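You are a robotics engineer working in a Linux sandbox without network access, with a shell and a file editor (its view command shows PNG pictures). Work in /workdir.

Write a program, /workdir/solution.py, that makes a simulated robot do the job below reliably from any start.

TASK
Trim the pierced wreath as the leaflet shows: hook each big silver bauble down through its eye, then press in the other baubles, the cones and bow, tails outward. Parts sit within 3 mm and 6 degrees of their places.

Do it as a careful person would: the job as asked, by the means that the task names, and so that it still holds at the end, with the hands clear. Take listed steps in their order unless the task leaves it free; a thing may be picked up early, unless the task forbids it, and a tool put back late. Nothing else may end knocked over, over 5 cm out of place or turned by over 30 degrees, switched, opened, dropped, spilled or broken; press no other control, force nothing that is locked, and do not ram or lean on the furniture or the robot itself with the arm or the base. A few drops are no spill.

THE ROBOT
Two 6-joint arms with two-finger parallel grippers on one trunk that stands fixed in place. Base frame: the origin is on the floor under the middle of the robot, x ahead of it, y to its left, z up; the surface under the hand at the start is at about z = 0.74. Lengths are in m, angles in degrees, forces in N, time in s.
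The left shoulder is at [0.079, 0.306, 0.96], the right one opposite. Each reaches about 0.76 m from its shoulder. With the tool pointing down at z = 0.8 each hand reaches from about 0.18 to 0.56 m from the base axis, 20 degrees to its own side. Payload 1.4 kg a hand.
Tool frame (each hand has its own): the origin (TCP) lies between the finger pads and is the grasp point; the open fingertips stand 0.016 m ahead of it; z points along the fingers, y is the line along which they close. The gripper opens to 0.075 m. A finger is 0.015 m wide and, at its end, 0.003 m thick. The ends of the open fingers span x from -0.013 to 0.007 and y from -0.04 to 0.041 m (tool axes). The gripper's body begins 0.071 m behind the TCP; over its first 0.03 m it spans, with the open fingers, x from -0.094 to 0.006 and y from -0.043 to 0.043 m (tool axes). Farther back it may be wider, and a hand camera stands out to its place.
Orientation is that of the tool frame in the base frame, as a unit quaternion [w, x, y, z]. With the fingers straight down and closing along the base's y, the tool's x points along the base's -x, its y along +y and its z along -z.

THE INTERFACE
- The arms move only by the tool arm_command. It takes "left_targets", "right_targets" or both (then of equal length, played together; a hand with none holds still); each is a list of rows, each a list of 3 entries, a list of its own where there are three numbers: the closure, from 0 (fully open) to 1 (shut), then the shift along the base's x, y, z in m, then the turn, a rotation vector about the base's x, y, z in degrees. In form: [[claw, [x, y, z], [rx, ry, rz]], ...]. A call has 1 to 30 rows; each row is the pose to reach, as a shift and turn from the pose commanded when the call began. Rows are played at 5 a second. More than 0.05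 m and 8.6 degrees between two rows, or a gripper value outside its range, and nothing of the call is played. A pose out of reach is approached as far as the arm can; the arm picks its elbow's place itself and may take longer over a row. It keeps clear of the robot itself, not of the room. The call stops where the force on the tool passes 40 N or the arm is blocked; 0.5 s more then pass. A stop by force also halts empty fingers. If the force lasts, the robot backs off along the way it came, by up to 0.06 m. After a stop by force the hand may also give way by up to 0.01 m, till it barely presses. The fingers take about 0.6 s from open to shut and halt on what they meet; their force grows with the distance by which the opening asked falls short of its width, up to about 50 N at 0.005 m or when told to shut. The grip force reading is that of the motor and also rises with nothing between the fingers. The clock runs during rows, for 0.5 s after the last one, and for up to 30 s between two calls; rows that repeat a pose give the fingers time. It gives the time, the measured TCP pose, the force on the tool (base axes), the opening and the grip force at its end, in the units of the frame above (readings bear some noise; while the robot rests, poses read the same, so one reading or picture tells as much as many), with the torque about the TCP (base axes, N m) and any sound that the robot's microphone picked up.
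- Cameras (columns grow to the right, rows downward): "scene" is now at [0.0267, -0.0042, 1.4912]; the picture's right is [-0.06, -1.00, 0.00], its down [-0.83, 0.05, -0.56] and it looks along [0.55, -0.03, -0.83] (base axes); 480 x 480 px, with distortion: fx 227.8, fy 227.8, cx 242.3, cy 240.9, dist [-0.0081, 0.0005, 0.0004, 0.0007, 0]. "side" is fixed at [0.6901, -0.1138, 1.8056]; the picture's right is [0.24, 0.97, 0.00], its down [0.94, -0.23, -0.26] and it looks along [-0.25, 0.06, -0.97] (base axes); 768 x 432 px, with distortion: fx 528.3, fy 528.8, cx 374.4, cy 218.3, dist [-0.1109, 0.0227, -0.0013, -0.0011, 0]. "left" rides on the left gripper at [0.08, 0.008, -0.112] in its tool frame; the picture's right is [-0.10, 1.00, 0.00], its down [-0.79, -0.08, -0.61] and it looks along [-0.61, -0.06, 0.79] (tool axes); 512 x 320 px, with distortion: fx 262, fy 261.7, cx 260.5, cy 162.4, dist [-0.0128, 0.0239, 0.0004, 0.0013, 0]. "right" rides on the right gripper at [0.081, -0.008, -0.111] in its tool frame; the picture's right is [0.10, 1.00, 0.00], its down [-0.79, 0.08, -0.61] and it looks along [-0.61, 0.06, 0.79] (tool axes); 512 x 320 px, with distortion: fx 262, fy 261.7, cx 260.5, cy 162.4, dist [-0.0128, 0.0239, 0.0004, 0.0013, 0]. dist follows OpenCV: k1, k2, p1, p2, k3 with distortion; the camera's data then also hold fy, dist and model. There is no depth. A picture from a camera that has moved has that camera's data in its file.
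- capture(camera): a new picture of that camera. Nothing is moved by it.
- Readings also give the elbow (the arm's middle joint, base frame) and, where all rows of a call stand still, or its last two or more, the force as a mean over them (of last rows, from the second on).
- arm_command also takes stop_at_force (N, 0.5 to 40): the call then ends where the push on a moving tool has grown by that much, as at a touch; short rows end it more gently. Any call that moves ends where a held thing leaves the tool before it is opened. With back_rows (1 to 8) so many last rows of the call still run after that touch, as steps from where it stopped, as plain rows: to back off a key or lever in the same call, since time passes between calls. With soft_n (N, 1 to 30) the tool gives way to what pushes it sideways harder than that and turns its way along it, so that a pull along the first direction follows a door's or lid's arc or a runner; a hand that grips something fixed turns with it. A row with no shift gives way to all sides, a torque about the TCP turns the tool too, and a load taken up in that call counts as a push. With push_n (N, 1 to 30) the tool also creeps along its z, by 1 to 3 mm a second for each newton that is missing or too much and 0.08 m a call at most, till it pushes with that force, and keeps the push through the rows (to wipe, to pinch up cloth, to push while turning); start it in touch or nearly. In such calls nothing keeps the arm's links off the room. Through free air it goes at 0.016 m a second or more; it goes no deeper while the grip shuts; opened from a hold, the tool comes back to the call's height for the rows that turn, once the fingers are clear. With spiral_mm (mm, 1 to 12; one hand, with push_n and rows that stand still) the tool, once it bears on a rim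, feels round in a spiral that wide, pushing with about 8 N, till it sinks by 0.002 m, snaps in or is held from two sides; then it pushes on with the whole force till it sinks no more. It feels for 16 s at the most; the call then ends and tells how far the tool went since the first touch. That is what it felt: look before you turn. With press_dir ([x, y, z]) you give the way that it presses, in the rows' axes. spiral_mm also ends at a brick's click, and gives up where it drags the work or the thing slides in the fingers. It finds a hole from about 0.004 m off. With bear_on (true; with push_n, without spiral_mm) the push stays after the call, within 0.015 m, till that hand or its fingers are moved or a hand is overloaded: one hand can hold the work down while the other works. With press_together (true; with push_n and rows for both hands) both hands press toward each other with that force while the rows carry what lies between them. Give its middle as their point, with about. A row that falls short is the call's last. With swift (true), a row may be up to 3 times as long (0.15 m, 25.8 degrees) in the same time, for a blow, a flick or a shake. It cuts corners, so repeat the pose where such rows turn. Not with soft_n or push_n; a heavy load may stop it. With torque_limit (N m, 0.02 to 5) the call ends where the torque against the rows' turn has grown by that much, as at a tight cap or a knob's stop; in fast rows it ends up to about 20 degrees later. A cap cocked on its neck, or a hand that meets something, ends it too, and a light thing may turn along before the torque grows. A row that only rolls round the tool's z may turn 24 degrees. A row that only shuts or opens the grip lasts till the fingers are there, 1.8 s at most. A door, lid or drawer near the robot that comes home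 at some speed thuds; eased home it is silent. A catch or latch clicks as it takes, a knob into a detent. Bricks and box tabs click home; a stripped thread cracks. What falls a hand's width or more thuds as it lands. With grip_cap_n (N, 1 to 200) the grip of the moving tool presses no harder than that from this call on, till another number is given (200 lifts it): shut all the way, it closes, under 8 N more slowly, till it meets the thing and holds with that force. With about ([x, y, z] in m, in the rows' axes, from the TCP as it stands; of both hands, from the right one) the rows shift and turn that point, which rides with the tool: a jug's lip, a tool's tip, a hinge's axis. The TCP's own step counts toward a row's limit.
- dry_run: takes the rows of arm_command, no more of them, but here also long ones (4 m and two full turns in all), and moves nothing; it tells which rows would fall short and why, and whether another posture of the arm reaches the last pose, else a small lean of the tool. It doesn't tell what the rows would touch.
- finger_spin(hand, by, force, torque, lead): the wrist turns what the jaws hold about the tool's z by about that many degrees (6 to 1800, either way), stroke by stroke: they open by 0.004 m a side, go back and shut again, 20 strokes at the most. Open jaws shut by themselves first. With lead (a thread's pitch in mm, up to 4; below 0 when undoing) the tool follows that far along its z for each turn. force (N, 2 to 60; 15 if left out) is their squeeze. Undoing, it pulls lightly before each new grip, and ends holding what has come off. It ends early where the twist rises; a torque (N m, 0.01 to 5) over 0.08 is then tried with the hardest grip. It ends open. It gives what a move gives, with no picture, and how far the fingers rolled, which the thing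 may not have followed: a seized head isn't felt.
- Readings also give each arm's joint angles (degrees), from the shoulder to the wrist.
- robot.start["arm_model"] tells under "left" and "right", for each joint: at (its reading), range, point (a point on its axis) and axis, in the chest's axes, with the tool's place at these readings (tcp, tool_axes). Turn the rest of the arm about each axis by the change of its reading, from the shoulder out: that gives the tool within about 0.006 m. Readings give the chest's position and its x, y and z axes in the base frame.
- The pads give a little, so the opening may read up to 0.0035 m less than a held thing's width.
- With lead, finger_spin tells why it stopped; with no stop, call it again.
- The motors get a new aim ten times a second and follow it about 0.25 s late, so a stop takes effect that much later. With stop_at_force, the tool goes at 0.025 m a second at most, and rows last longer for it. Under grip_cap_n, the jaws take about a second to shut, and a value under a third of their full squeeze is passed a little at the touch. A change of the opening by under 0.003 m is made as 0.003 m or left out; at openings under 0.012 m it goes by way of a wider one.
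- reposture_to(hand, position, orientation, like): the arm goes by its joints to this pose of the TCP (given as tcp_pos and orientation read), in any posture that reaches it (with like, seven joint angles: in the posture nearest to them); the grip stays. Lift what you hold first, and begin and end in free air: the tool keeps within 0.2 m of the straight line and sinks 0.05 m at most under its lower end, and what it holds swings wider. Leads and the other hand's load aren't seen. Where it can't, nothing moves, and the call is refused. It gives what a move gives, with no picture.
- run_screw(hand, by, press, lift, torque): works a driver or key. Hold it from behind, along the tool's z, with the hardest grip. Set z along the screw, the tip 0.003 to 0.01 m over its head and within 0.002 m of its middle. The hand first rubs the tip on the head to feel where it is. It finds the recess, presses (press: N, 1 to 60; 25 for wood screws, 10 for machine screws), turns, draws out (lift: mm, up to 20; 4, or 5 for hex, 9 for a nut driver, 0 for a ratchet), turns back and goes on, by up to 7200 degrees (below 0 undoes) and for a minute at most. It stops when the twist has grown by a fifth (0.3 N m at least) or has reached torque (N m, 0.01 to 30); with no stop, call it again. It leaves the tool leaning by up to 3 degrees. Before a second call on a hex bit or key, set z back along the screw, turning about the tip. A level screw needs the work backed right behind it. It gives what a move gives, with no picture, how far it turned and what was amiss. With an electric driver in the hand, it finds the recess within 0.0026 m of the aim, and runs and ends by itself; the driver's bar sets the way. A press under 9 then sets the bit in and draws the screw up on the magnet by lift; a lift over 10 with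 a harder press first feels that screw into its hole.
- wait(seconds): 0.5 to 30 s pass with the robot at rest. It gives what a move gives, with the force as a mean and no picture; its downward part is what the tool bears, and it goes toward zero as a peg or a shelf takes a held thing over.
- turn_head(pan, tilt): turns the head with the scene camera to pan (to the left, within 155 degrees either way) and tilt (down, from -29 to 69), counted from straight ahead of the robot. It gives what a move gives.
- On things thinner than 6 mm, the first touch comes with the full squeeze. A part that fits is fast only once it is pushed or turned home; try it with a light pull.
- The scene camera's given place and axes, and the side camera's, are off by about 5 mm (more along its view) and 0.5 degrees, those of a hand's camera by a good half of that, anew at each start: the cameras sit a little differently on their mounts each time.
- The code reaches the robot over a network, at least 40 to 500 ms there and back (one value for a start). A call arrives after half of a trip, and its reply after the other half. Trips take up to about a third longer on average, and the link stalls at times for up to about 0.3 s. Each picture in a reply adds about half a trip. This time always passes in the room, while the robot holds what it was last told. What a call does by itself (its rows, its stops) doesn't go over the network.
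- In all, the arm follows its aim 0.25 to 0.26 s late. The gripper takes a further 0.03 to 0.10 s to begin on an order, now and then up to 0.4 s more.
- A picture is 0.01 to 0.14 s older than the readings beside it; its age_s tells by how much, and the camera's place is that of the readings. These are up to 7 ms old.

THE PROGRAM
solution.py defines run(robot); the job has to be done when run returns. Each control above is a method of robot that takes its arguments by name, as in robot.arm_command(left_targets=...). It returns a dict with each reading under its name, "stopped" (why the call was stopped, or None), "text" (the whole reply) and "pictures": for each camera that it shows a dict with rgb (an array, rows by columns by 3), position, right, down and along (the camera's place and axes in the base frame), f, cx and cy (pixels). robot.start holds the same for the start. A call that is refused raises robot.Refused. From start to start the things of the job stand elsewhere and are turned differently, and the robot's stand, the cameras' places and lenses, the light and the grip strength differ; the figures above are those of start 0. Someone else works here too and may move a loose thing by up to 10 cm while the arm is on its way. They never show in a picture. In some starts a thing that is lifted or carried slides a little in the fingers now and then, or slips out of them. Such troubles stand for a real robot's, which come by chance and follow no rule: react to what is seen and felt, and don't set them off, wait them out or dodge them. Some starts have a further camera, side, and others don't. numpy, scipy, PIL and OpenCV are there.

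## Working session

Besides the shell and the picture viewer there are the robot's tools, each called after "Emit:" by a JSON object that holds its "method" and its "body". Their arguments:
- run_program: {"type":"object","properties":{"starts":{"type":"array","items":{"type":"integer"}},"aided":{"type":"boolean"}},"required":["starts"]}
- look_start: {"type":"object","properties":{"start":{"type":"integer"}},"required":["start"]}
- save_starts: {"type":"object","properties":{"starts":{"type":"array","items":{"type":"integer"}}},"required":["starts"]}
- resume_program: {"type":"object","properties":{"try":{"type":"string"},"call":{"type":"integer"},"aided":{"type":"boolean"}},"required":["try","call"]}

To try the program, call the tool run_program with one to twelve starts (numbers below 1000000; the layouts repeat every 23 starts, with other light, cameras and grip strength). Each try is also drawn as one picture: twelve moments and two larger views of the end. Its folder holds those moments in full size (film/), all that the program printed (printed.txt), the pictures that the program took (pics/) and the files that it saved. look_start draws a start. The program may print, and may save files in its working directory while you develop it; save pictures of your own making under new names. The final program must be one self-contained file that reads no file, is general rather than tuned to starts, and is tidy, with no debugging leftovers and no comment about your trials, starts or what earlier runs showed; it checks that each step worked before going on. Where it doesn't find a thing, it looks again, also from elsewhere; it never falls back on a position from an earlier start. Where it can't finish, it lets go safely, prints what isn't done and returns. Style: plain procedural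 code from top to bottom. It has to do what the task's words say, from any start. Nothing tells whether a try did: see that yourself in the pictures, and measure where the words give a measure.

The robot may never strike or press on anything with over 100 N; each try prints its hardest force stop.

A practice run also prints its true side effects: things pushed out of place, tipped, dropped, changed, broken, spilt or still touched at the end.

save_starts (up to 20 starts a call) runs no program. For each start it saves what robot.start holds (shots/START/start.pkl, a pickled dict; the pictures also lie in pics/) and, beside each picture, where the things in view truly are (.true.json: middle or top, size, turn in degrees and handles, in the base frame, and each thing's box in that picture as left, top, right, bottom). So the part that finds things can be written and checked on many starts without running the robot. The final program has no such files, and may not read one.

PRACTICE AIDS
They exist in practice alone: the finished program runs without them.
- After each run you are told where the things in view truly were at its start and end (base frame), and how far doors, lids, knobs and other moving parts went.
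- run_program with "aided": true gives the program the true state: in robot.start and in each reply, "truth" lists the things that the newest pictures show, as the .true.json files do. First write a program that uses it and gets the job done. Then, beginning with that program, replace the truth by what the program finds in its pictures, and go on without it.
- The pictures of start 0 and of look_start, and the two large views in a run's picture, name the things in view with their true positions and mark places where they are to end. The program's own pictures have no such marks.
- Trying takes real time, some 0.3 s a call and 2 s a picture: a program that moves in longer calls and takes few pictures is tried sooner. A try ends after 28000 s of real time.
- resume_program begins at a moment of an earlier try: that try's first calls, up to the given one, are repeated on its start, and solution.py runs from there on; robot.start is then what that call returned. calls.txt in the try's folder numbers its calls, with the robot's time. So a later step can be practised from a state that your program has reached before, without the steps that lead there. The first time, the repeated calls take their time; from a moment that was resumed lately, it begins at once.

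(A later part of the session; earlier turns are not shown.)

Emit:
{"method": "run_program", "body": {"starts": [0], "aided": true}}

```text
start 0: the program ran to its end; ended at 47 s after 28 calls; force stops 0; side effects: none; picture: runs/044_start0/film.png
truly, at the start (base frame, m): pierced wreath middle [0.517, -0.013, 0.756], turned -90.0 degrees; big eyed bauble middle [0.408, 0.32, 0.786], turned -151.0 degrees; big eyed bauble middle [0.483, 0.318, 0.786], turned -151.0 degrees; big eyed bauble middle [0.558, 0.316, 0.786], turned -151.0 degrees; beaded wreath hook middle [0.449, 0.187, 0.744], turned 105.0 degrees; capless red bauble middle [0.376, -0.241, 0.782], turned -93.0 degrees; capless gold bauble middle [0.372, -0.312, 0.782], turned -93.0 degrees; beaded wreath hook middle [0.655, 0.193, 0.744], turned -2.0 degrees; capless red bauble middle [0.438, -0.244, 0.782], turned -93.0 degrees; capless gold bauble middle [0.477, -0.416, 0.758], turned -30.0 degrees; beaded wreath hook middle [0.314, 0.227, 0.744], turned 78.0 degrees; capless red bauble middle [0.5, -0.247, 0.782], turned -93.0 degrees; capless gold bauble middle [0.587, -0.402, 0.758], turned 52.0 degrees; stemmed pine cone middle [0.375, -0.427, 0.753], turned -61.0 degrees; stemmed pine cone middle [0.663, -0.216, 0.753], turned -175.0 degrees; velvet bow middle [0.603, -0.289, 0.77], turned -93.0 degrees
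truly, at the end (base frame, m): pierced wreath middle [0.517, -0.013, 0.756], turned -90.0 degrees; big eyed bauble middle [0.408, 0.32, 0.786], turned -151.0 degrees; big eyed bauble middle [0.483, 0.318, 0.786], turned -151.0 degrees; big eyed bauble middle [0.558, 0.316, 0.786], turned -151.0 degrees; beaded wreath hook middle [0.449, 0.187, 0.744], turned 105.0 degrees; capless red bauble middle [0.376, -0.241, 0.782], turned -93.0 degrees; capless gold bauble middle [0.372, -0.312, 0.782], turned -93.0 degrees; beaded wreath hook middle [0.655, 0.193, 0.744], turned -2.0 degrees; capless red bauble middle [0.438, -0.244, 0.782], turned -93.0 degrees; capless gold bauble middle [0.477, -0.416, 0.758], turned -30.0 degrees; beaded wreath hook middle [0.314, 0.227, 0.744], turned 78.0 degrees; capless red bauble middle [0.5, -0.247, 0.782], turned -93.0 degrees; capless gold bauble middle [0.587, -0.402, 0.758], turned 52.0 degrees; stemmed pine cone middle [0.375, -0.427, 0.753], turned -61.0 degrees; stemmed pine cone middle [0.663, -0.216, 0.753], turned -175.0 degrees; velvet bow middle [0.603, -0.289, 0.77], turned -93.0 degrees
ook [-0.36  0.48  0.61 -0.46 -0.63 -0.72]
moved t=24.5 l byF [ 0.1  -0.46 -0.39  1.09  1.09 -0.03] book [ 0.64 -0.49 -1.14  0.9   0.49  0.25]
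       r byF [ 0.12 -0.42 -0.7  -1.7   1.21  0.22] book [ 0.17 -0.14 -1.34  0.98  0.66  0.54]
the right arm stopped: stopped in row 1 (right hand): the force on the tool changed by as much as was asked; the commanded pose now lies on the row's line, as far along as the tool got
after right stop t=28.2 l byF [ 0.04 -0.18  0.09  2.45  0.37  0.12] book [ 0.66 -0.5  -1.14  0.94  0.6   0.29]
       r byF [ 0.16 -0.01 -0.    0.14  1.07 -0.24] book [ 0.01  0.   -0.   -0.    0.01 -0.01]
back t=33.9 l byF [-0.26  0.21 -0.   -1.86 -1.1  -0.35] book [ 0.42  0.07 -0.38  0.45  0.   -0.5 ]
       r byF [-0.12  0.11 -0.21 -2.77 -0.8  -0.67] book [-0.33  0.87  0.22 -0.39 -0.68 -0.88]
clock: 34.9
left_tcp_pos: [0.3012, 0.386, 0.9519]
left_orientation: [-0.014, 0.003, 1.0, -0.004]
left_wrist_force: [-0.8, -0.9, 1.5]
left_ft_torque: [0.03, 0.05, 0.05]
left_finger_gap: 0.0751
left_grasp_force: 0.1
left_joint angles: [-16.7, 7.5, 0.0, 103.3, 70.9, 90.0, -17.1]
left_elbow: [0.1119, 0.3161, 1.2219]
right_tcp_pos: [0.3813, -0.229, 1.0128]
right_orientation: [0.011, 0.005, 1.0, 0.008]
right_wrist_force: [-6.3, -0.6, -4.0]
right_ft_torque: [0.08, -0.05, -0.09]
right_finger_gap: 0.0751
right_grasp_force: 0.1
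right_joint angles: [10.7, 21.9, 0.0, 70.6, 86.0, 89.4, 11.3]
right_elbow: [
after right short t=37.5 l byF [-0.2   0.39  0.09 -2.49 -1.09 -0.4 ] book [ 0.44  0.05 -0.4   0.47  0.01 -0.52]
       r byF [-0.18 -0.68 -1.67 -8.92 -0.9   0.27] book [ 0.03 -0.05  0.12 -1.41  0.01 -0.07]
clock: 39.5
left_tcp_pos: [0.3009, 0.3862, 0.9519]
left_orientation: [-0.014, 0.003, 1.0, -0.004]
left_wrist_force: [-0.9, 0.3, 0.3]
left_ft_torque: [-0.01, 0.02, 0.03]
left_finger_gap: 0.0751
left_gr [ 0.08 -0.03  0.    0.03  0.   -0.03]
reposture t=42.2 l byF [-0.06  0.09  0.17  0.57 -0.4  -0.02] book [-0.07  0.01  0.06 -0.1  -0.01  0.03]
       r byF [-0.52 -0.5  -1.38 -7.79 -2.16  0.57] book [ 0.06 -0.1   0.24 -1.45  0.02 -0.08]
clock: 44.2
left_tcp_pos: [0.301, 0.3862, 0.952]
left_orientation: [-0.015, 0.003, 1.0, -0.004]
left_wrist_force: [0.0, 0.7, 0.1]
left_ft_torque: [-0.02, 0.0, -0.01]
left_finger_gap: 0.0751
left_grasp [ 0.08 -0.07  0.02 -0.1   0.09 -0.09]
reposture t=46.8 l byF [-0.24  0.05  0.08 -0.11 -1.51  0.46] book [-0.07 -0.    0.05 -0.1  -0.01  0.03]
       r byF [ 0.17  0.04 -0.1  -0.99  0.75 -0.23] book [-0.1   0.09 -0.03  0.12 -0.09  0.1 ]
```

```bash
cd /workdir && sed -n '/^def edge_profiles/,/^def fit_wreath/p;/^def standpoints/,/^def edge_profiles/p' src/b_wreath.py | head -150; ls runs/*/d_*silver.pkl | sed 's/_start.*d_[0-9]*//' | sort | uniq -c; df -h /workdir | tail -1
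```

```text
def standpoints(arm, target, near, far, slant=60 * DEG):
    """Joint angles and camera poses from which the target shows above the fingers."""
    count = 4000
    sight = downward(count, slant)
    cameras = sight @ turn(0, -random.uniform(13, 23, count) * DEG) @ turn(1, random.uniform(-22, 22, count) * DEG)
    cameras[:, :3, 3] = target - sight[:, :3, 2] * random.uniform(near, far, count)[:, None]
    q = joints_for(arm, cameras @ inverse(mount(arm)))
    reached = joint_room(q) > 4 * DEG
    return q[reached], cameras[reached]


def safe_ones(arm, q, merit, count, room=0.015):
    """The indices of about count of the best joint angles at which the arm has room."""
    order, found = np.argsort(-merit), []
    for first in range(0, len(q), 40):
        if len(found) < count * (1 - first / 800) or not found:
            batch = order[first:first + 40]
            found += list(batch[room_at(arm, q[batch]).min(0) > room])
    return np.array(found, int)


def look_from_best(arm, q, merit, room=0.015):
    """Go to the best of the given joint angles that is safe, and take a picture."""
    merit = merit - 0.15 * joint_distance(arm.q, q)
    for i in safe_ones(arm, q, merit, 8, room)[:8]:
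        try:
            travel(arm, q[i])
            return look(arm)
        except Trouble as trouble:
            print(trouble)
    raise Trouble(f"the {arm.name} arm has no place to look from")


# ---------------------------------------------------------------- the wreath

# The leaflet's plan: each place's kind and its angle on the circle of holes, the bow at the bottom.
PLACES = [("silver", -28.48), ("silver", -151.51), ("silver", 82.46), ("hook", -9.3), ("hook", -170.84),
          ("hook", 101.79), ("red", 54.95), ("red", -56), ("red", -124), ("gold", 12.43), ("gold", 167.5),
          ("gold", 123.54), ("cone", 33.58), ("cone", 145.46), ("bow", -90)]
HOLE_CIRCLE, OUTER_RIM, INNER_RIM, RIM_ROUNDING, CHAMFER = 0.112, 0.1369, 0.0869, 0.0026, 0.0017
WREATH_COLOUR = np.array([170, 181, 123])
BORES = {"silver": 0.0178, "red": 0.0056, "gold": 0.0056, "cone": 0.0022, "bow": 0.0022, "hook": 0.0015}


def greenness(rgb):
    return np.log(rgb) @ np.array([-0.75, 1, -0.25], np.float32)


def ball_rims(eye, centres, radius):
    """Points around each ball that lie on its outline as seen from the eye."""
    sight = centres - eye
    across = unit(np.cross(sight, [0.8, 0.6, 0.01]))
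    radius = radius / np.sqrt(1 - np.minimum(radius / norm(sight), 0.9) ** 2)
    axes = np.stack([across, np.cross(unit(sight), across)], 1) * radius[:, None, None]
    return centres[:, None] + polar(1, np.arange(32) * np.pi / 16)[:, :2] @ axes


def wreath_outline(eye):
    """Points on the edges of the wreath's top, holes and baubles, with tangents, weights and bores, in its frame."""
    edges = []
    for radius, side, count in ((OUTER_RIM, 1, 180), (INNER_RIM, -1, 120)):
        out = polar(1, np.arange(count) * 2 * np.pi / count)
        core = out * (radius - side * RIM_ROUNDING) - UP * RIM_ROUNDING
        slope = np.arctan2(-side * ((eye - core) * out).sum(1), (eye - core)[:, 2])
        angle = np.where(slope > 0, np.pi / 2 - slope, 0.9)[:, None]
        edges.append((core + RIM_ROUNDING * (out * side * np.sin(angle) + UP * np.cos(angle)),
                      side * np.cross(UP, out), np.where(slope > 0.15, 1, 0.3), np.full(count, radius)))
    for kind, angle in PLACES:
        count, chamfer = {"silver": 32, "red": 16, "gold": 16}.get(kind, 8), CHAMFER * (kind != "silver")
        out = polar(1, np.arange(count) * 2 * np.pi / count)
        throat = polar(HOLE_CIRCLE, angle * DEG, -chamfer) + out * BORES[kind]
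        covered = ((eye - throat) * out).sum(1) > (eye - throat)[:, 2]
        edges.append((throat + covered[:, None] * chamfer * (out + UP), np.cross(out, UP),
                      np.full(count, 1 if count > 8 else 0.7), np.full(count, BORES[kind])))
    for part in world.parts:
        if part.place is not None and part.shape.radius:
            centre = carry(inverse(world.wreath), part.pose[None, :3, 3])[0]
            rim = ball_rims(eye, centre[None], part.shape.radius)[0]
            edges.append((rim, np.cross(rim - centre, unit(eye - centre)) / part.shape.radius, np.full(32, 0.5), np.zeros(32)))
    return [np.concatenate(column) for column in zip(*edges)]


def edge_profiles(image, pixels, normals, reach):
def edge_profiles(image, pixels, normals, reach):
    """Colours just inside and outside of each pixel, as it slides by half pixels along its normal."""
    slide = np.arange(-reach - 2, reach + 2.01, 0.5)
    line = pixels[:, None] + normals[:, None] * slide[:, None]
    across = normals[:, None, ::-1] * [-0.7, 0.7]
    profile = (sample(image, line - across) + sample(image, line) + sample(image, line + across)) / 3
    smooth = (profile[:, :-3] + profile[:, 1:-2] + profile[:, 2:-1] + profile[:, 3:]) / 4
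    return slide[4:-4], smooth[:, :-5], smooth[:, 5:], profile[:, 4:-4]


def strongest(slide, strength, merit):
    """Where along each profile the best peak of strength lies, how strong it is and its merit."""
    peak = np.zeros(strength.shape, bool)
    peak[:, 1:-1] = (strength[:, 1:-1] >= strength[:, 2:]) & (strength[:, 1:-1] >= strength[:, :-2])
    i, j = np.arange(len(peak)), np.clip((merit * peak).argmax(1), 1, len(slide) - 2)
    before, at, after = strength[i, j - 1], strength[i, j], strength[i, j + 1]
    between = np.clip((before - after) / np.minimum(before - 2 * at + after, -1e-6), -1, 1)
    return slide[j] + 0.25 * between, at, (merit * peak)[i, j]


SMALL_STEPS = np.vstack([np.zeros(6), np.eye(6) * 1e-5])


def fit_wreath(view, camera, reaches, spread):
     19 runs/037_lost_silver.pkl
    105 runs/037_seen_silver.pkl
     59 runs/037silver.pkl
      4 runs/043_lost_silver.pkl
     32 runs/043_pass_silver.pkl
    104 runs/043_seen_silver.pkl
    112 runs/043silver.pkl
/dev/vda        252G  6.7G   75G   9% /
```

```bash
cd /workdir; ls; wc -l src/*.py; cat dev_solution.py; cat dv.py
```

```text
__pycache__
build.py
cal17.pkl
cal22.pkl
cal4.pkl
cal8.pkl
core.py
crops.py
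cue.py
d2.py
dev.py
dev_solution.py
dv.py
e1.py
e2.py
e3.py
e4.py
e5.py
e6.py
e7.py
ed.py
fr.py
gr.py
kin.py
lay.py
lg.py
lib.py
lint.py
mont.py
o.py
off.py
pics
pics.py
rec.py
runs
shots
shp.py
solution.py
src
src_037
src_038
start0
summ.py
t1.py
t10.py
t11.py
t12.py
t13.py
t14.py
t15.py
t16.py
t17.py
t18.py
t19.py
t2.py
t20.py
t21.py
t3.py
t30.py
t31.py
t32.py
t33.py
t34.py
t35.py
t36.py
t37.py
t4.py
t40.py
t41.py
t42.py
t43.py
t44.py
t45.py
t46.py
t47.py
t5.py
t50.py
t6.py
t7.py
t8.py
t9.py
up.py
v
vis0.py
wm1.py
wm2.py
wm3.py
wm4.py
wm5.py
wm6.py
wreath_mean.npy
wviews.pkl
   494 src/a_base.py
   449 src/b_wreath.py
    75 src/c_room.py
    97 src/d_shapes.py
   248 src/e_fit.py
   183 src/f_find.py
   122 src/g_hands.py
   453 src/h_plan.py
   440 src/i_carry.py
   209 src/j_job.py
  2770 total
import sys
sys.path.insert(0, '/workdir')
import dv
def run(robot):
    dv.dev_run(robot, limit=1100)
# helpers for the physical tests
import sys,time,pickle; sys.path.insert(0,'/workdir')
import core as C, rec
from core import *
np.set_printoptions(precision=2,suppress=True,linewidth=200)
KIND={'big eyed bauble':'silver','beaded wreath hook':'hook','capless red bauble':'red','capless gold bauble':'gold','stemmed pine cone':'cone','velvet bow':'bow'}
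N=dict(silver=3,hook=3,red=3,gold=3,cone=2,bow=1)
def setup():
    start_arms()
    for a in world.arms.values(): park(a)
    find_leaflet(glance_at_wreath())
    for k in range(3):
        try: V=calibrate(); break
        except Trouble as t:
            print(t)
            for a in world.arms.values(): park(a)
    S=[look()]
    for a in world.arms.values():
        s=survey(a); S+=s; park(a); find_board(a.name,S[0],s)
    world.floor=TABLE; V=S[1:]
    for k in N:
        c,m=likely_centres(SHAPES[k],V); F=[]
        for p,x in list(zip(c,m))[:N[k]+4]:
            part=new_part(k,pose(p)); W=best_views(V,p)
            if W: f=search_part(part,W,p); part.pose=f.pose; F.append((share_met(f)+x*.5,part))
        got=[]
        for x,p in sorted(F,key=lambda r:-r[0]):
            if len(got)<N[k] and all(norm(p.pose[:3,3]-o.pose[:3,3])>.02 for o in got): got.append(p); print(k,p.pose[:3,3]*1e3,'%.2f'%x)
        world.parts+=got
    take_readings(world.robot.wait(seconds=.5))
    rec.checkpoint(C,'ck.pkl',S); print('calls',world.robot.n)
def resume(robot,d,name='ck.pkl'):
    x=rec.restore(C,f'/workdir/runs/{d}/{name}')
    for a in world.arms.values(): a.lean=getattr(a,'lean',np.zeros(6)); a.leads=getattr(a,'leads',np.zeros((3,6))); a.lag_bias=a.lag_bias*~UNLOADED
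    for p in world.parts:
        for k,x in vars(new_part(p.kind,p.pose)).items(): vars(p).setdefault(k,x)
    take_readings(robot.start); return x
def tr(kind,p):
    T=[t for t in world.robot.truth or [] if KIND.get(t['name'])==kind]
    if not T: return None
    t=min(T,key=lambda t:norm(np.array(t['centre'])-p)); return t['centre'],round(t['yaw'],1),t['tilt']
def inspect(part,arms,n=3):
    part.views=[]
    for k in range(n): look_closely(part,arms)
    f=search_part(part,part.views,part.pose[:3,3]); part.pose=f.pose
    print('seen',part.kind,part.pose[:3,3]*1e3,'z',part.pose[:3,2],'x',part.pose[:3,0],f.met,f.expected,tr(part.kind,part.pose[:3,3]))
def nearest(kind,p): return min((x for x in world.parts if x.kind==kind),key=lambda x:norm(x.pose[:2,3]-p[:2]))
def show(arm,t=''):
    print(t,'tool',tool_of(arm)[:3,3]*1e3,'F',arm.force,'lag',(arm.aim-arm.q)/DEG,'gap %.1f'%(arm.gap*1e3),arm.grip_force,world.heard.replace('None','').split()); world.heard=''
def compare():
    """lists the parts against the truth of the newest scene picture"""
    T=world.robot.capture(camera='scene').get('truth') or []
    world.truth0=T; out=[]
    for t in T:
        k=KIND.get(t['name'])
        if k:
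            d=[norm(p.pose[:3,3]-t['centre']) for p in world.parts if p.kind==k]
            if not d or min(d)>.022: out.append(('MISSED',k,t['centre']))
    say('parts',len(world.parts),'seen',len(T)-1,out)
def surroundings():
    lean=turn(1,LEAFLET_LEAN-np.pi/2)@pose([LEAFLET_SIZE[0],0,0]); foot=world.boxes['leaflet'][0]@inverse(lean@pose([0,0,-.06]))
    for name,(low,high) in SURROUNDINGS.items(): world.boxes[name]=(pose(foot[:3,3]+np.add(low,high)/2),np.subtract(high,low)/2)
def auto_resume(robot):
    """finds the checkpoint that belongs to the moment resumed; False at a fresh start"""
    import os,glob,re
    world.robot=rec.Rec(robot); t=robot.start['clock']
    if t<5: return False
    s=int(re.search(r'start(\d+)',os.getcwd()).group(1)); best=[]
    for f in glob.glob(f'/workdir/runs/*_start{s}/ck*.pkl'):
        d=os.path.dirname(f); m=re.search(r'ck_(\d+)',f)
        if not os.path.exists(d+'/calls.txt'): continue
        L=open(d+'/calls.txt').read().splitlines(); n=int(m.group(1)) if m else len(L)
        if n<=len(L): best.append((abs(float(L[n-1].split()[1])-t),f))
    dt,f=min(best); say('resumed',f,dt); resume(robot,f.split('/')[-2],f.split('/')[-1])
    if f.endswith('/ck.pkl'): world.boxes.update(pickle.load(open('/workdir/v/boards.pkl','rb'))[s%23])
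    if 'wall' not in world.boxes: surroundings()
    return True
def one_thread():
    import ctypes,glob,os
    for f in glob.glob(os.path.dirname(np.__file__)+'.libs/*openblas*'):
        L=ctypes.CDLL(f)
        for n in ('scipy_openblas_set_num_threads64_','openblas_set_num_threads64_','openblas_set_num_threads'):
            if hasattr(L,n): getattr(L,n)(1)
    cv2.setNumThreads(1)
one_thread()

def verdict(T):
    """truth list -> per place: offset in mm (radial, tangential, up), tilt, yaw"""
    W=[t for t in T if t['name']=='pierced wreath'][0]; keep=world.wreath
    world.wreath=pose([*W['centre'][:2],WREATH_TOP])@turn(2,W['yaw']*DEG); out=[]; bad=[]
    for place,(kind,ang) in enumerate(PLACES):
        c={'silver':carry(turn(1,114*DEG),np.array([[0,0,9.3]]))[0],'hook':[0,0,-15.7],'red':[0,0,-5.3],'gold':[0,0,-5.3],'cone':[0,0,-5],'bow':[7.4,0,-10.3]}[kind]
        e=carry(goals(place)[0],np.array([c])*MM)[0]; L=[t for t in T if KIND.get(t['name'])==kind]
        if not L: bad.append((place,kind,'unseen')); continue
        t=min(L,key=lambda t:norm(t['centre']-e)); o=(t['centre']-e)@(world.wreath@turn(2,ang*DEG))[:3,:3]*1e3
        yaw=(t['yaw']-heading(goals(place)[0][:3,0])/DEG+180)%360-180
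        out.append((place,kind,np.round(o).tolist(),t['tilt'],round(yaw)))
        if norm(o)>2.9 or abs(t['tilt']-114*(kind=='silver'))>4 or kind in('silver','bow') and abs((yaw-90+180)%360-180)>4: bad.append(out[-1])
    world.wreath=keep; return out,bad
def skip_set_up(robot):
    import os,glob,re
    s=int(re.search(r'start(\d+)',os.getcwd()).group(1))
    F=sorted(glob.glob(f'/workdir/runs/037_start{s}/ck_*.pkl'),key=lambda f:int(re.search(r'ck_(\d+)',f).group(1)))[:1]+glob.glob(f'/workdir/runs/031_start{s}/ck.pkl')+glob.glob(f'/workdir/runs/030_start{s}/ck.pkl')
    if not F: return False
    f=F[0]; rec.restore(C,f); world.robot.n=0
    if f.endswith('/ck.pkl'): world.boxes.update(pickle.load(open('/workdir/v/boards.pkl','rb'))[s%23])
    if 'wall' not in world.boxes: surroundings()
    for a in world.arms.values(): a.q=None; a.claw=0.0; a.way=np.zeros(6); a.lean=np.zeros(6); a.leads=np.zeros((3,6)); a.lag_bias=a.lag_bias*~UNLOADED
    for p in world.parts:
        for k,x in vars(new_part(p.kind,p.pose)).items(): vars(p).setdefault(k,x)
    take_readings(robot.start); world.floor=TABLE+.06
    for a in world.arms.values(): park(a)
    world.floor=TABLE; return True
def dev_run(robot,limit=3300,skip=True,job=None):
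    import traceback
    try:
        fresh=not auto_resume(robot); world.robot.limit=limit; world.robot.clock=robot.start['clock']
        if fresh and not (skip and skip_set_up(robot)): set_up(); dev_checkpoint()
        (job or do_job)()
    except Trouble as t: say('TROUBLE',t)
    except rec.TimeUp: say('TIME UP')
    except Exception: say(traceback.format_exc()[-1200:]); C.print(traceback.format_exc())
    finish()
    T=world.robot.capture(camera='scene').get('truth')
    say('t %.0f'%world.robot.clock,'unfilled',[p for p in range(15) if not part_at(p)],'steps',[world.steps[p] for p in range(15)])
    if T:
        out,bad=verdict(T); C.print('VERDICT',out); say('bad',[b for b in bad if part_at(b[0])])
```

```bash
cd /workdir; cat src/a_base.py
```

```text
"""Trim the pierced wreath as the leaflet shows.

The arms are first calibrated against the wreath's own hole pattern. Every part is then found
by fitting its shape to the edges in the hand cameras' pictures, carried to its place (set down
and taken anew on the way where one grip cannot do it), pressed home and checked.
Lengths are in metres, angles in radians and poses are 4x4 matrices in the base frame.
"""
import itertools
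from collections import Counter
from functools import cache, partial
from types import SimpleNamespace as Record

import cv2
import numpy as np
from scipy.spatial import ConvexHull
from scipy.spatial.transform import Rotation

MM, DEG = 0.001, np.pi / 180
UP = np.array([0.0, 0.0, 1.0])
TABLE = 0.74
random = np.random.default_rng(0)
world = Record(robot=None, arms={}, wreath=None, boxes={}, parts=[], heard="", current=None,
               floor=TABLE + 0.08, wreath_sure=False, steps=Counter())


class Trouble(Exception):
    """A step did not work out and has to be planned anew."""


class WreathLost(Trouble):
    """The wreath has to be found anew."""


# ---------------------------------------------------------------- poses

def pose(position=(0, 0, 0), rotation=np.eye(3)):
    position, rotation = np.asarray(position, float), np.asarray(rotation, float)
    T = np.zeros(np.broadcast_shapes(position.shape[:-1], rotation.shape[:-2]) + (4, 4))
    T[..., :3, :3], T[..., :3, 3], T[..., 3, 3] = rotation, position, 1
    return T


def turn(axis, angle):
    """A turn about the x, y or z axis (0, 1, 2)."""
    i, j = (axis + 1) % 3, (axis + 2) % 3
    T = np.zeros(np.shape(angle) + (4, 4)) + np.eye(4)
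    T[..., i, i] = T[..., j, j] = np.cos(angle)
    T[..., j, i], T[..., i, j] = np.sin(angle), -np.sin(angle)
    return T


def rotation(vector):
    vector = np.array(vector, float)
    return Rotation.from_rotvec(vector.reshape(-1, 3)).as_matrix().reshape(vector.shape + (3,))


def inverse(T):
    R = np.swapaxes(T[..., :3, :3], -1, -2)
    return pose(-(R @ T[..., :3, 3:])[..., 0], R)


def nudged(T, step):
    """T shifted by step[:3] and turned about its own origin by step[3:], in the outer axes."""
    step = np.asarray(step, float)
    return pose(T[..., :3, 3] + step[..., :3], rotation(step[..., 3:]) @ T[..., :3, :3])


def difference(A, B):
    """The step that nudges B to A."""
    R = A[..., :3, :3] @ np.swapaxes(B[..., :3, :3], -1, -2)
    spin = Rotation.from_matrix(R.reshape(-1, 3, 3)).as_rotvec().reshape(R.shape[:-1])
    return np.concatenate([A[..., :3, 3] - B[..., :3, 3], spin], -1)


def shifted(T, shift):
    return pose(shift) @ T


def carry(T, points):
    return points @ np.swapaxes(T[..., :3, :3], -1, -2) + T[..., None, :3, 3]


def norm(v):
    return np.sqrt((v * v).sum(-1))


def unit(v):
    return v / (norm(v)[..., None] + 1e-12)


def heading(v):
    return np.arctan2(v[..., 1], v[..., 0])


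def any_angles(count):
    return random.uniform(-np.pi, np.pi, count)


def downward(count, slant):
    """Random orientations whose z axes point down within an angle."""
    lean = np.arccos(random.uniform(np.cos(slant), 1, count))
    return turn(2, any_angles(count)) @ turn(1, np.pi - lean) @ turn(2, any_angles(count))


def polar(radius, angle, z=0.0):
    return np.stack(np.broadcast_arrays(radius * np.cos(angle), radius * np.sin(angle), z), -1)


# ---------------------------------------------------------------- the arms' geometry

LINKS = pose([[0, 0, 0], [0.02, 0, 0], [0, 0, 0.264], [0.245, 0, 0.06], [0, 0, -0.074], [0, 0, 0]])
AXES = (2, 1, 1, 1, 0, 2)
ZEROS = np.array([0, 0, -90, -90, 0, 0]) * DEG
FLANGE = turn(1, np.pi) @ pose([0.044, 0, 0.1663])
LIMITS = np.array([[-130, -80, 29, -87, -87, -117], [130, 115, 172, 87, 87, 117]]) * DEG
MASSES = np.array([0, 1.47, 0.98, 0.47, 0.4, 0.75])
MASS_CENTRES = np.array([[0, 0, 0], [0, 0, 0.13], [0.125, 0, 0.05], [0, 0, -0.055], [0, 0, 0], [-0.02, 0, -0.07]])
STIFFNESS = np.array([80, 80, 80, 10, 10, 10.0])
MOUNTS = {"left": pose([0.0801, 0.0077, -0.111], rotation(np.array([-28.5, -31.47, 91.7]) * DEG)),
          "right": pose([0.0801, -0.0077, -0.1114], rotation(np.array([-30.6, -27.75, 81.1]) * DEG))}
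OPENING = 0.075
BACKLASH, UNLOADED = 0.14 * DEG, np.array([1, 0, 0, 0, 1, 1], bool)

# What the readings miss: joint zeros, sag under load, backlash, the arm's foot, the camera's mount.
ERROR_MEAN = np.r_[np.zeros(6), np.full(3, 0.3 * DEG), -0.2 * DEG, np.full(5, -0.07 * DEG), np.zeros(4), -0.7 * DEG,
                   np.zeros(7)]
ERROR_SPREAD = np.r_[np.array([1, 1, 1, 3, 3, 3]) * DEG, np.full(3, 0.2 * DEG), np.full(6, 0.07 * DEG),
                     np.array([6, 5, 4]) * MM, np.array([0.4, 0.5, 0.01]) * DEG, np.full(3, 2 * MM),
                     np.full(3, 0.3 * DEG)]


def chain(arm, q):
    """The frames of the six links."""
    T, frames = pose(arm.shoulder), []
    for j in range(6):
        T = T @ LINKS[j] @ turn(AXES[j], q[..., j] + ZEROS[j])
        frames.append(T)
    return np.stack(frames, -3)


def forward(arm, q):
    return chain(arm, q)[..., 5, :, :] @ FLANGE


def backward(arm, T):
    """The joint angles of a tool pose, NaN where it is out of reach."""
    T = T @ inverse(FLANGE)
    wrist = T[..., :3, 3] - arm.shoulder
    swing = heading(wrist)
    M = turn(2, -swing) @ T
    pitch = np.arctan2(M[..., 0, 2], M[..., 2, 2])
    out = norm(wrist[..., :2]) - 0.02 + 0.074 * np.sin(pitch)
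    up = wrist[..., 2] + 0.074 * np.cos(pitch)
    upper, fore = 0.264, np.hypot(0.245, 0.06)
    cosine = (out ** 2 + up ** 2 - upper ** 2 - fore ** 2) / (2 * upper * fore)
    bend = np.arccos(np.where(np.abs(cosine) < 1, cosine, np.nan))
    shoulder = np.arctan2(out, up) - np.arctan2(fore * np.sin(bend), upper + fore * cosine)
    elbow = bend + np.arctan2(0.06, 0.245)
    return np.stack([swing, shoulder, elbow, pitch + np.pi - shoulder - elbow,
                     np.arcsin(np.clip(-M[..., 1, 2], -1, 1)), np.arctan2(M[..., 1, 0], M[..., 1, 1])], -1)


def joint_axes(frames):
    return np.stack([frames[..., j, :3, AXES[j]] for j in range(6)], -2)


def jacobian(arm, q, point):
    frames = chain(arm, q)
    axes = joint_axes(frames)
    columns = np.concatenate([np.cross(axes, point[..., None, :] - frames[..., :3, 3]), axes], -1)
    return np.swapaxes(columns, -1, -2)


def weight_torque(arm, q):
    frames = chain(arm, q)
    centres = carry(frames, MASS_CENTRES[:, None])[..., 0, :]
    moment = np.cumsum((MASSES[:, None] * centres)[..., ::-1, :], -2)[..., ::-1, :]
    moment = moment - np.cumsum(MASSES[::-1])[::-1, None] * frames[..., :3, 3]
    return (np.cross(moment, -9.81 * UP) * joint_axes(frames)).sum(-1)


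def joint_error(arm, q, lean, errors):
    sag = np.zeros(np.broadcast_shapes(q.shape, errors.shape[:-1] + (6,)))
    sag[..., 1:4] = errors[..., 6:9] * weight_torque(arm, q)[..., 1:4] / [6, 5, 1]
    return errors[..., :6] + sag + errors[..., 9:15] * lean


def foot_error(arm, errors):
    step = errors[..., 15:21] + errors[..., 3:4] * [0.22, 0, 0, 0, 0, 0]
    return nudged(pose(arm.shoulder), step) @ pose(-arm.shoulder)


def true_tool(arm, q, lean=0.0, errors=None):
    """Where the tool truly is at the joint readings q; lean is the side on which the backlash lies."""
    errors = arm.errors if errors is None else errors
    return foot_error(arm, errors) @ forward(arm, q + joint_error(arm, q, lean, errors))


def mount(arm, errors=None):
    return nudged(MOUNTS[arm.name], (arm.errors if errors is None else errors)[..., 21:])


def joints_for(arm, T, lean=0.0):
    """The joint readings at which the tool truly is at T."""
    q = backward(arm, inverse(foot_error(arm, arm.errors)) @ T)
    return q - joint_error(arm, q, lean, arm.errors)


def joint_room(q, limits=LIMITS):
    """The least distance to a joint's limit; negative where q cannot be reached."""
    return np.nan_to_num(np.minimum(q - limits[0], limits[1] - q).min(-1), nan=-1.0)


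# ---------------------------------------------------------------- keeping clear of things

FINGER_Z = np.array([-60, -51, -48, -42, -31, -20, -10, -2, 4, 9, 13, 16]) * MM
FINGER_FRONT = np.array([-96, -96, -80, -65, -50, -40, -30, -22.5, -17, -12.5, -9.5, -7]) * MM
FINGER_THICKNESS = np.array([23, 23, 21, 19, 14.5, 10.5, 7, 5.3, 4.3, 3.6, 3, 2.6]) * MM
FINGER_BACK = 7.5 * MM
FINGER_POINTS = np.array([[x, y, z, max(0, -z) / 15]
                          for z, front, thickness in zip(FINGER_Z, FINGER_FRONT, FINGER_THICKNESS)
                          for x in np.linspace(front, FINGER_BACK, 4 if z > 0 else 6) for y in (0, thickness)])
BODY_POINTS = np.array([[x, y, -70, 15] for x in np.linspace(-87, -3, 6) for y in np.linspace(-33, 33, 5)]
                       + [[-44, 0, z, 36] for z in (-110, -140, -170)] + [[x, 0, -125, 12] for x in (5, 25, 45, 65)]
                       + [[86, y, -120, 20] for y in (-8, 8)]) * MM
LINK_POINTS = [(2, [0, 0, 0], 0.055), (2, [0.07, 0, 0.055], 0.05), (2, [0.16, 0, 0.06], 0.045),
               (3, [0, 0, 0], 0.05), (3, [0.035, 0, -0.074], 0.04), (3, [0.065, 0, -0.074], 0.04)]
TRUNK = (pose([0.05, 0, 0.835]), np.array([0.127, 0.44, 0.03]))
BODY = [TRUNK, (pose([-0.03, 0, 1.2]), np.array([0.09, 0.09, 0.4])),
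        *((pose([0.06, side, 0.94]), np.array([0.055, 0.055, 0.09])) for side in (0.3, -0.3))]
WREATH_TOP = 0.7692


def hand_spheres(gap):
    """The gripper at an opening as spheres (x, y, z, radius) in the tool frame."""
    shut = np.vstack([FINGER_POINTS, FINGER_POINTS * [1, -1, 1, 1], BODY_POINTS])
    sides = np.repeat([0.5, -0.5, 0], [len(FINGER_POINTS), len(FINGER_POINTS), len(BODY_POINTS)])
    return shut + np.multiply.outer(gap, sides[:, None] * [0, 1, 0, 0])


def placed(T, spheres):
    centres = carry(T, spheres[..., :3])
    return np.concatenate([centres, np.broadcast_to(spheres[..., 3:], centres.shape[:-1] + (1,))], -1)


def link_spheres(arm, q):
    frames = chain(arm, q)
    return np.concatenate([placed(frames[..., j, :, :], np.array([[*centre, radius]])) for j, centre, radius in LINK_POINTS], -2)


def arm_spheres(arm, q, gap, load=None):
    hand = hand_spheres(gap) if load is None else np.vstack([hand_spheres(gap), load])
    return np.concatenate([link_spheres(arm, q), placed(true_tool(arm, q), hand)], -2)


def part_spheres(but=None):
    """The spheres of each part that is not in a hand."""
    return [placed(part.pose, part.shape.spheres) for part in world.parts if part is not but and not part.holder]


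def distance_to_spheres(points, spheres):
    distances = [np.zeros(0)]
    for first in range(0, len(points), 4000):
        some = points[first:first + 4000]
        squares = (some ** 2).sum(1)[:, None] + (spheres[:, :3] ** 2).sum(1) - 2 * some @ spheres[:, :3].T
        distances.append((np.sqrt(np.abs(squares)) - spheres[:, 3]).min(1))
    return np.concatenate(distances)


def distance_to_box(points, box):
    outside = np.abs((points - box[0][:3, 3]) @ box[0][:3, :3]) - box[1]
    return norm(np.maximum(outside, 0)) + np.minimum(outside.max(-1), 0)


def distance_to_wreath(points):
    radius = norm(points[..., :2] - world.wreath[:2, 3])
    side, above = np.abs(radius - 0.1135) - 0.04, points[..., 2] - WREATH_TOP + 0.014
    return np.hypot(np.maximum(side, 0), np.maximum(above, 0)) - 0.014


def distance_to_room(points, parts, far=0.03):
    """How far points are from the fixed things, the wreath and the spheres of the given parts, up to far."""
    distance, columns = np.full(len(points), far), np.ascontiguousarray(points.T)
    things = [(T[:3, 3], np.abs(T[:3, :3]) @ half, partial(distance_to_box, box=(T, half)))
              for T, half in (*BODY, *world.boxes.values())]
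    things += [(spheres[0, :3], (np.abs(spheres[:, :3] - spheres[0, :3]) + spheres[:, 3:]).max(0),
                partial(distance_to_spheres, spheres=spheres)) for spheres in parts]
    if world.wreath is not None:
        things.append((world.wreath[:3, 3], np.array([0.17, 0.17, 0.001]) + UP * 0.015, distance_to_wreath))
    for centre, half, measure in things:
        near = np.flatnonzero(np.abs(columns[1] - centre[1]) < half[1] + far)
        for axis in (2, 0):
            near = near[np.abs(columns[axis, near] - centre[axis]) < half[axis] + far]
        if len(near):
            distance[near] = np.minimum(distance[near], measure(points[near]))
    return distance


def distance_to_arm(points, arm):
    body = arm_spheres(arm, arm.q, arm.gap, load_spheres(arm))
    return distance_to_spheres(points, body[(body[:, 3] > 0.005) | (np.arange(len(body)) % 5 == 0)] + [0, 0, 0, 0.025])


def margins(spheres, arm):
    """How far each set of an arm's spheres keeps from the floor set for it, and from the room and the other arm."""
    points = spheres[..., :3].reshape(-1, 3)
    around = np.minimum(distance_to_room(points, part_spheres(), 0.1), distance_to_arm(points, other_arm(arm)))
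    return (np.reshape([points[:, 2] - world.floor, around], (2,) + spheres.shape[:-1]) - spheres[..., 3]).min(-1)


def load_spheres(arm):
    held = [placed(part.in_hand, part.shape.spheres) for part in world.parts if part.holder is arm]
    return held[0] if held else None


def room_at(arm, q):
    return margins(arm_spheres(arm, q, arm.gap, load_spheres(arm)), arm)


# ---------------------------------------------------------------- moving

def take_readings(reply):
    """Joint angles from the joint and tool readings together, which is finer than either."""
    for arm in world.arms.values():
        side = np.sign(arm.shoulder[1])
        read = np.array(reply[arm.name + "_joint angles"]) * DEG
        q = np.array([-side * read[0], read[1], read[3], read[4], side * (read[5] - np.pi / 2), side * read[6]])
        w, x, y, z = reply[arm.name + "_orientation"]
        tool = pose(reply[arm.name + "_tcp_pos"], Rotation.from_quat([x, y, z, w]).as_matrix())
        weights = np.repeat([1 / (0.1 * MM), 1 / (0.05 * DEG)], 3)
        A = np.vstack([jacobian(arm, q, tool[:3, 3]) * weights[:, None], np.eye(6) / (0.04 * DEG)])
        misfit = np.r_[difference(tool, forward(arm, q)) * weights, np.zeros(6)]
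        q = q + np.linalg.lstsq(A, misfit, rcond=None)[0]
        if arm.q is None:
            arm.q = arm.aim = q
        pushed = (arm.aim - q - arm.lag_bias) / (friction_lag(arm, q, 1) - arm.lag_bias)
        arm.q, arm.lean = q, np.clip(np.where(UNLOADED, arm.lean + (q - arm.q) / BACKLASH, pushed), -1, 1)
        arm.gap, arm.grip_force = reply[arm.name + "_finger_gap"], reply[arm.name + "_grasp_force"]
        arm.force = np.array(reply[arm.name + "_wrist_force"])
    world.heard += " " + str(reply.get("heard", ""))


def friction_lag(arm, q, way):
    """How far the aim has to lead each joint for it to slide in the given way (+1 or -1)."""
    load = np.abs(weight_torque(arm, q))
    band = ([0.2, 0.55, 0.35, 0.45, 0.6, 0.6] + load * [0, 0.1, 0.1, 0.25, 0.2, 0]) * DEG
    return arm.lag_bias + way * band * arm.lag_scale


def tool_of(arm):
    return true_tool(arm, arm.q, arm.lean)


def play(arm, aims, **options):
    """Send joint aims as rows; the arm's aim is taken up anew where the call is cut short."""
    aims = np.clip(aims, np.minimum(LIMITS[0] - 2 * DEG, arm.aim), np.maximum(LIMITS[1] + 2 * DEG, arm.aim))
    for first in range(0, len(aims), 30):
        steps = difference(forward(arm, aims[first:first + 30]), forward(arm, arm.aim))
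        rows = [[arm.claw, step[:3].tolist(), (step[3:] / DEG).tolist()] for step in steps]
        try:
            reply = world.robot.arm_command(**{arm.name + "_targets": rows}, **options)
        except world.robot.Refused as refusal:
            raise Trouble(f"the {arm.name} arm refused a move: {refusal}") from refusal
        before = arm.aim, arm.q, tool_of(arm)  #D
        arm.aim = aims[first:first + 30][-1]
        take_readings(reply)
        if getattr(world, "verbose", 0): print("      n", world.robot.n, "daim", (arm.aim - before[0]) / DEG, "dq", (arm.q - before[1]) / DEG, "lag", (arm.aim - arm.q) / DEG, "d", (tool_of(arm) - before[2])[:3, 3] * 1e3)  #D
        short = [key for key in reply if "out of reach" in key]
        if reply["stopped"] or short:
            arm.aim = arm.q.copy()
            raise Trouble(f"the {arm.name} arm stopped: {reply['stopped'] or reply[short[0]]}")


def ramp(arm, start, end, pace=1.0):
    """Evenly spaced joint angles from start to end, each within a row's reach of the one before."""
    steps = np.diff(forward(arm, np.linspace(start, end, 9)), axis=0)
    length = max(norm(steps[:, :3, 3]).max() / 0.04, norm(steps[:, :3, :3].reshape(-1, 9)).max() / (10 * DEG))
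    return list(np.linspace(start, end, int(8 * length / pace) + 2)[1:])


def follow(arm, waypoints):
    """Pass through joint waypoints, leading each joint by its friction."""
    aims, q = [arm.aim], arm.q
    for goal in waypoints:
        way = np.sign(goal - q) * (np.abs(goal - q) > 0.1 * DEG)
        aims += ramp(arm, aims[-1], goal + friction_lag(arm, goal, way))
        arm.way, slid, q = way, np.abs(goal - q) > 2 * DEG, goal
    play(arm, aims[1:] + aims[-1:] * 2)
    for _ in range(2):
        if (np.abs(arm.aim - arm.q - arm.lag_bias) > friction_lag(arm, arm.q, 1.3) - arm.lag_bias + 0.3 * DEG).any():
            play(arm, aims[-1:] * 2)
    arm.lean, arm.leads = np.where(slid & UNLOADED, arm.way, arm.lean), np.zeros((3, 6))
    miss = np.clip(arm.aim - arm.q - friction_lag(arm, arm.q, arm.way), -0.5 * DEG, 0.5 * DEG) * slid
    arm.lag_bias = arm.lag_bias + 0.1 * miss * ~UNLOADED
    arm.lag_scale = np.clip(arm.lag_scale + 0.1 * miss * arm.way / DEG, 0.5, 1.8)


def joint_distance(a, b):
    return norm((b - a) * [1.5, 1.5, 1, 0.6, 0.6, 0.4])


def detours(arm, goal):
    """Joint angles over and behind the two ends of a move, through which it may lead."""
    nodes = []
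    for q in (arm.q, goal, (arm.q + goal) / 2):
        tool = true_tool(arm, q)
        nodes += [joints_for(arm, shifted(tool, rise * way)) for rise in (0.05, 0.11) for way in (UP, -tool[:3, 2])]
        nodes += [q - [0, lift * DEG, 0, 0, 0, 0] for lift in (12, 30)]
        nodes.append(np.r_[q[0], arm.park[1:4], 0, q[5]])
    return [tuple(q) for q in nodes if joint_room(q) > 0]


def explore(start, goal, is_free):
    """Grow trees of random free moves from both ends till they meet; gives the path, or None."""
    trees = [{start: [start]}, {goal: [goal]}]
    for attempt in range(700):
        own, other = trees if attempt % 2 else trees[::-1]
        target = random.uniform(*LIMITS)
        near = min(own, key=partial(joint_distance, target))
        new = tuple(near + (target - near) * min(1, random.uniform(0.1, 0.7) / joint_distance(target, near)))
        if is_free(near, new):
            own[new] = own[near] + [new]
            if is_free(new, across := min(other, key=partial(joint_distance, np.array(new)))):
                path = own[new] + other[across][::-1]
                return path[::-1] if path[0] == goal else path
    return None


def route(arm, goal):
    """Waypoints on which the arm and what it holds keep clear of everything."""
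    if joint_room(goal) < 0:
        raise Trouble(f"the {arm.name} arm does not reach")
    start, end = tuple(arm.q), tuple(goal)
    at_ends = np.minimum(room_at(arm, np.array([start, end])), 0.015)[..., None]
    slopes = 0.03 + 2 * np.maximum(-at_ends, 0)

    @cache
    def is_free(a, b):
        path = np.linspace(a, b, int(joint_distance(np.array(a), b) / (1.5 * DEG)) + 3)
        wanted = (at_ends + slopes * np.array([joint_distance(arm.q, path), joint_distance(goal, path)])).min(1)
        wanted = np.minimum(wanted, 0.025) - 0.002
        return all((room_at(arm, path[some]) > wanted[:, some]).all() for some in (slice(3, None, 8), slice(None)))

    if is_free(start, end):
        return [goal]
    paths = [(start, *via, end) for count in (1, 2) for via in itertools.permutations(detours(arm, goal), count)]
    paths.sort(key=lambda path: (joint_distance(np.array(path[1:]), path[:-1]) + 0.05).sum())
    path = next((path for path in paths if all(map(is_free, path, path[1:]))), None) or explore(start, end, is_free)
    if not path:
        raise Trouble(f"no free way for the {arm.name} arm")
    waypoints = [start]
    while waypoints[-1] != end:
        waypoints.append(next(node for node in path[::-1] if is_free(waypoints[-1], node)))
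    return np.array(waypoints[1:])


def travel(arm, goal):
    follow(arm, route(arm, goal))


def set_fingers(arm, gap, **options):
    arm.claw = float(np.clip(1 - gap / OPENING, 0, 1))
    play(arm, [arm.aim] * 4, **options)


def other_arm(arm):
    return world.arms["left" if arm.name == "right" else "right"]


def is_parked(arm):
    return np.abs(arm.q - arm.park).max() < 5 * DEG


def park(arm):
    if not is_parked(arm):
        travel(arm, arm.park)


def make_way(arm, goal):
    """Park the other arm if it is near the way of this one."""
    spheres = arm_spheres(arm, np.linspace(arm.q, goal, 8), arm.gap).reshape(-1, 4)
    if (distance_to_arm(spheres[:, :3], other_arm(arm)) - spheres[:, 3]).min() < 0.02:
        park(other_arm(arm))


def start_arms():
    for name, side in (("left", 1), ("right", -1)):
        world.arms[name] = Record(name=name, shoulder=np.array([0.06, 0.3 * side, 0.96]), errors=ERROR_MEAN.copy(),
                                  park=np.array([55 * side, -12, 100, 75, 0, 0]) * DEG, claw=0.0, q=None,
                                  way=np.zeros(6), lean=np.zeros(6), leads=np.zeros((3, 6)),
                                  lag_bias=np.zeros(6), lag_scale=np.ones(6), gains=np.ones(3, np.float32))
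    take_readings(world.robot.start)
    for arm in world.arms.values():
        make_view(world.robot.start["pictures"][arm.name], arm)
```

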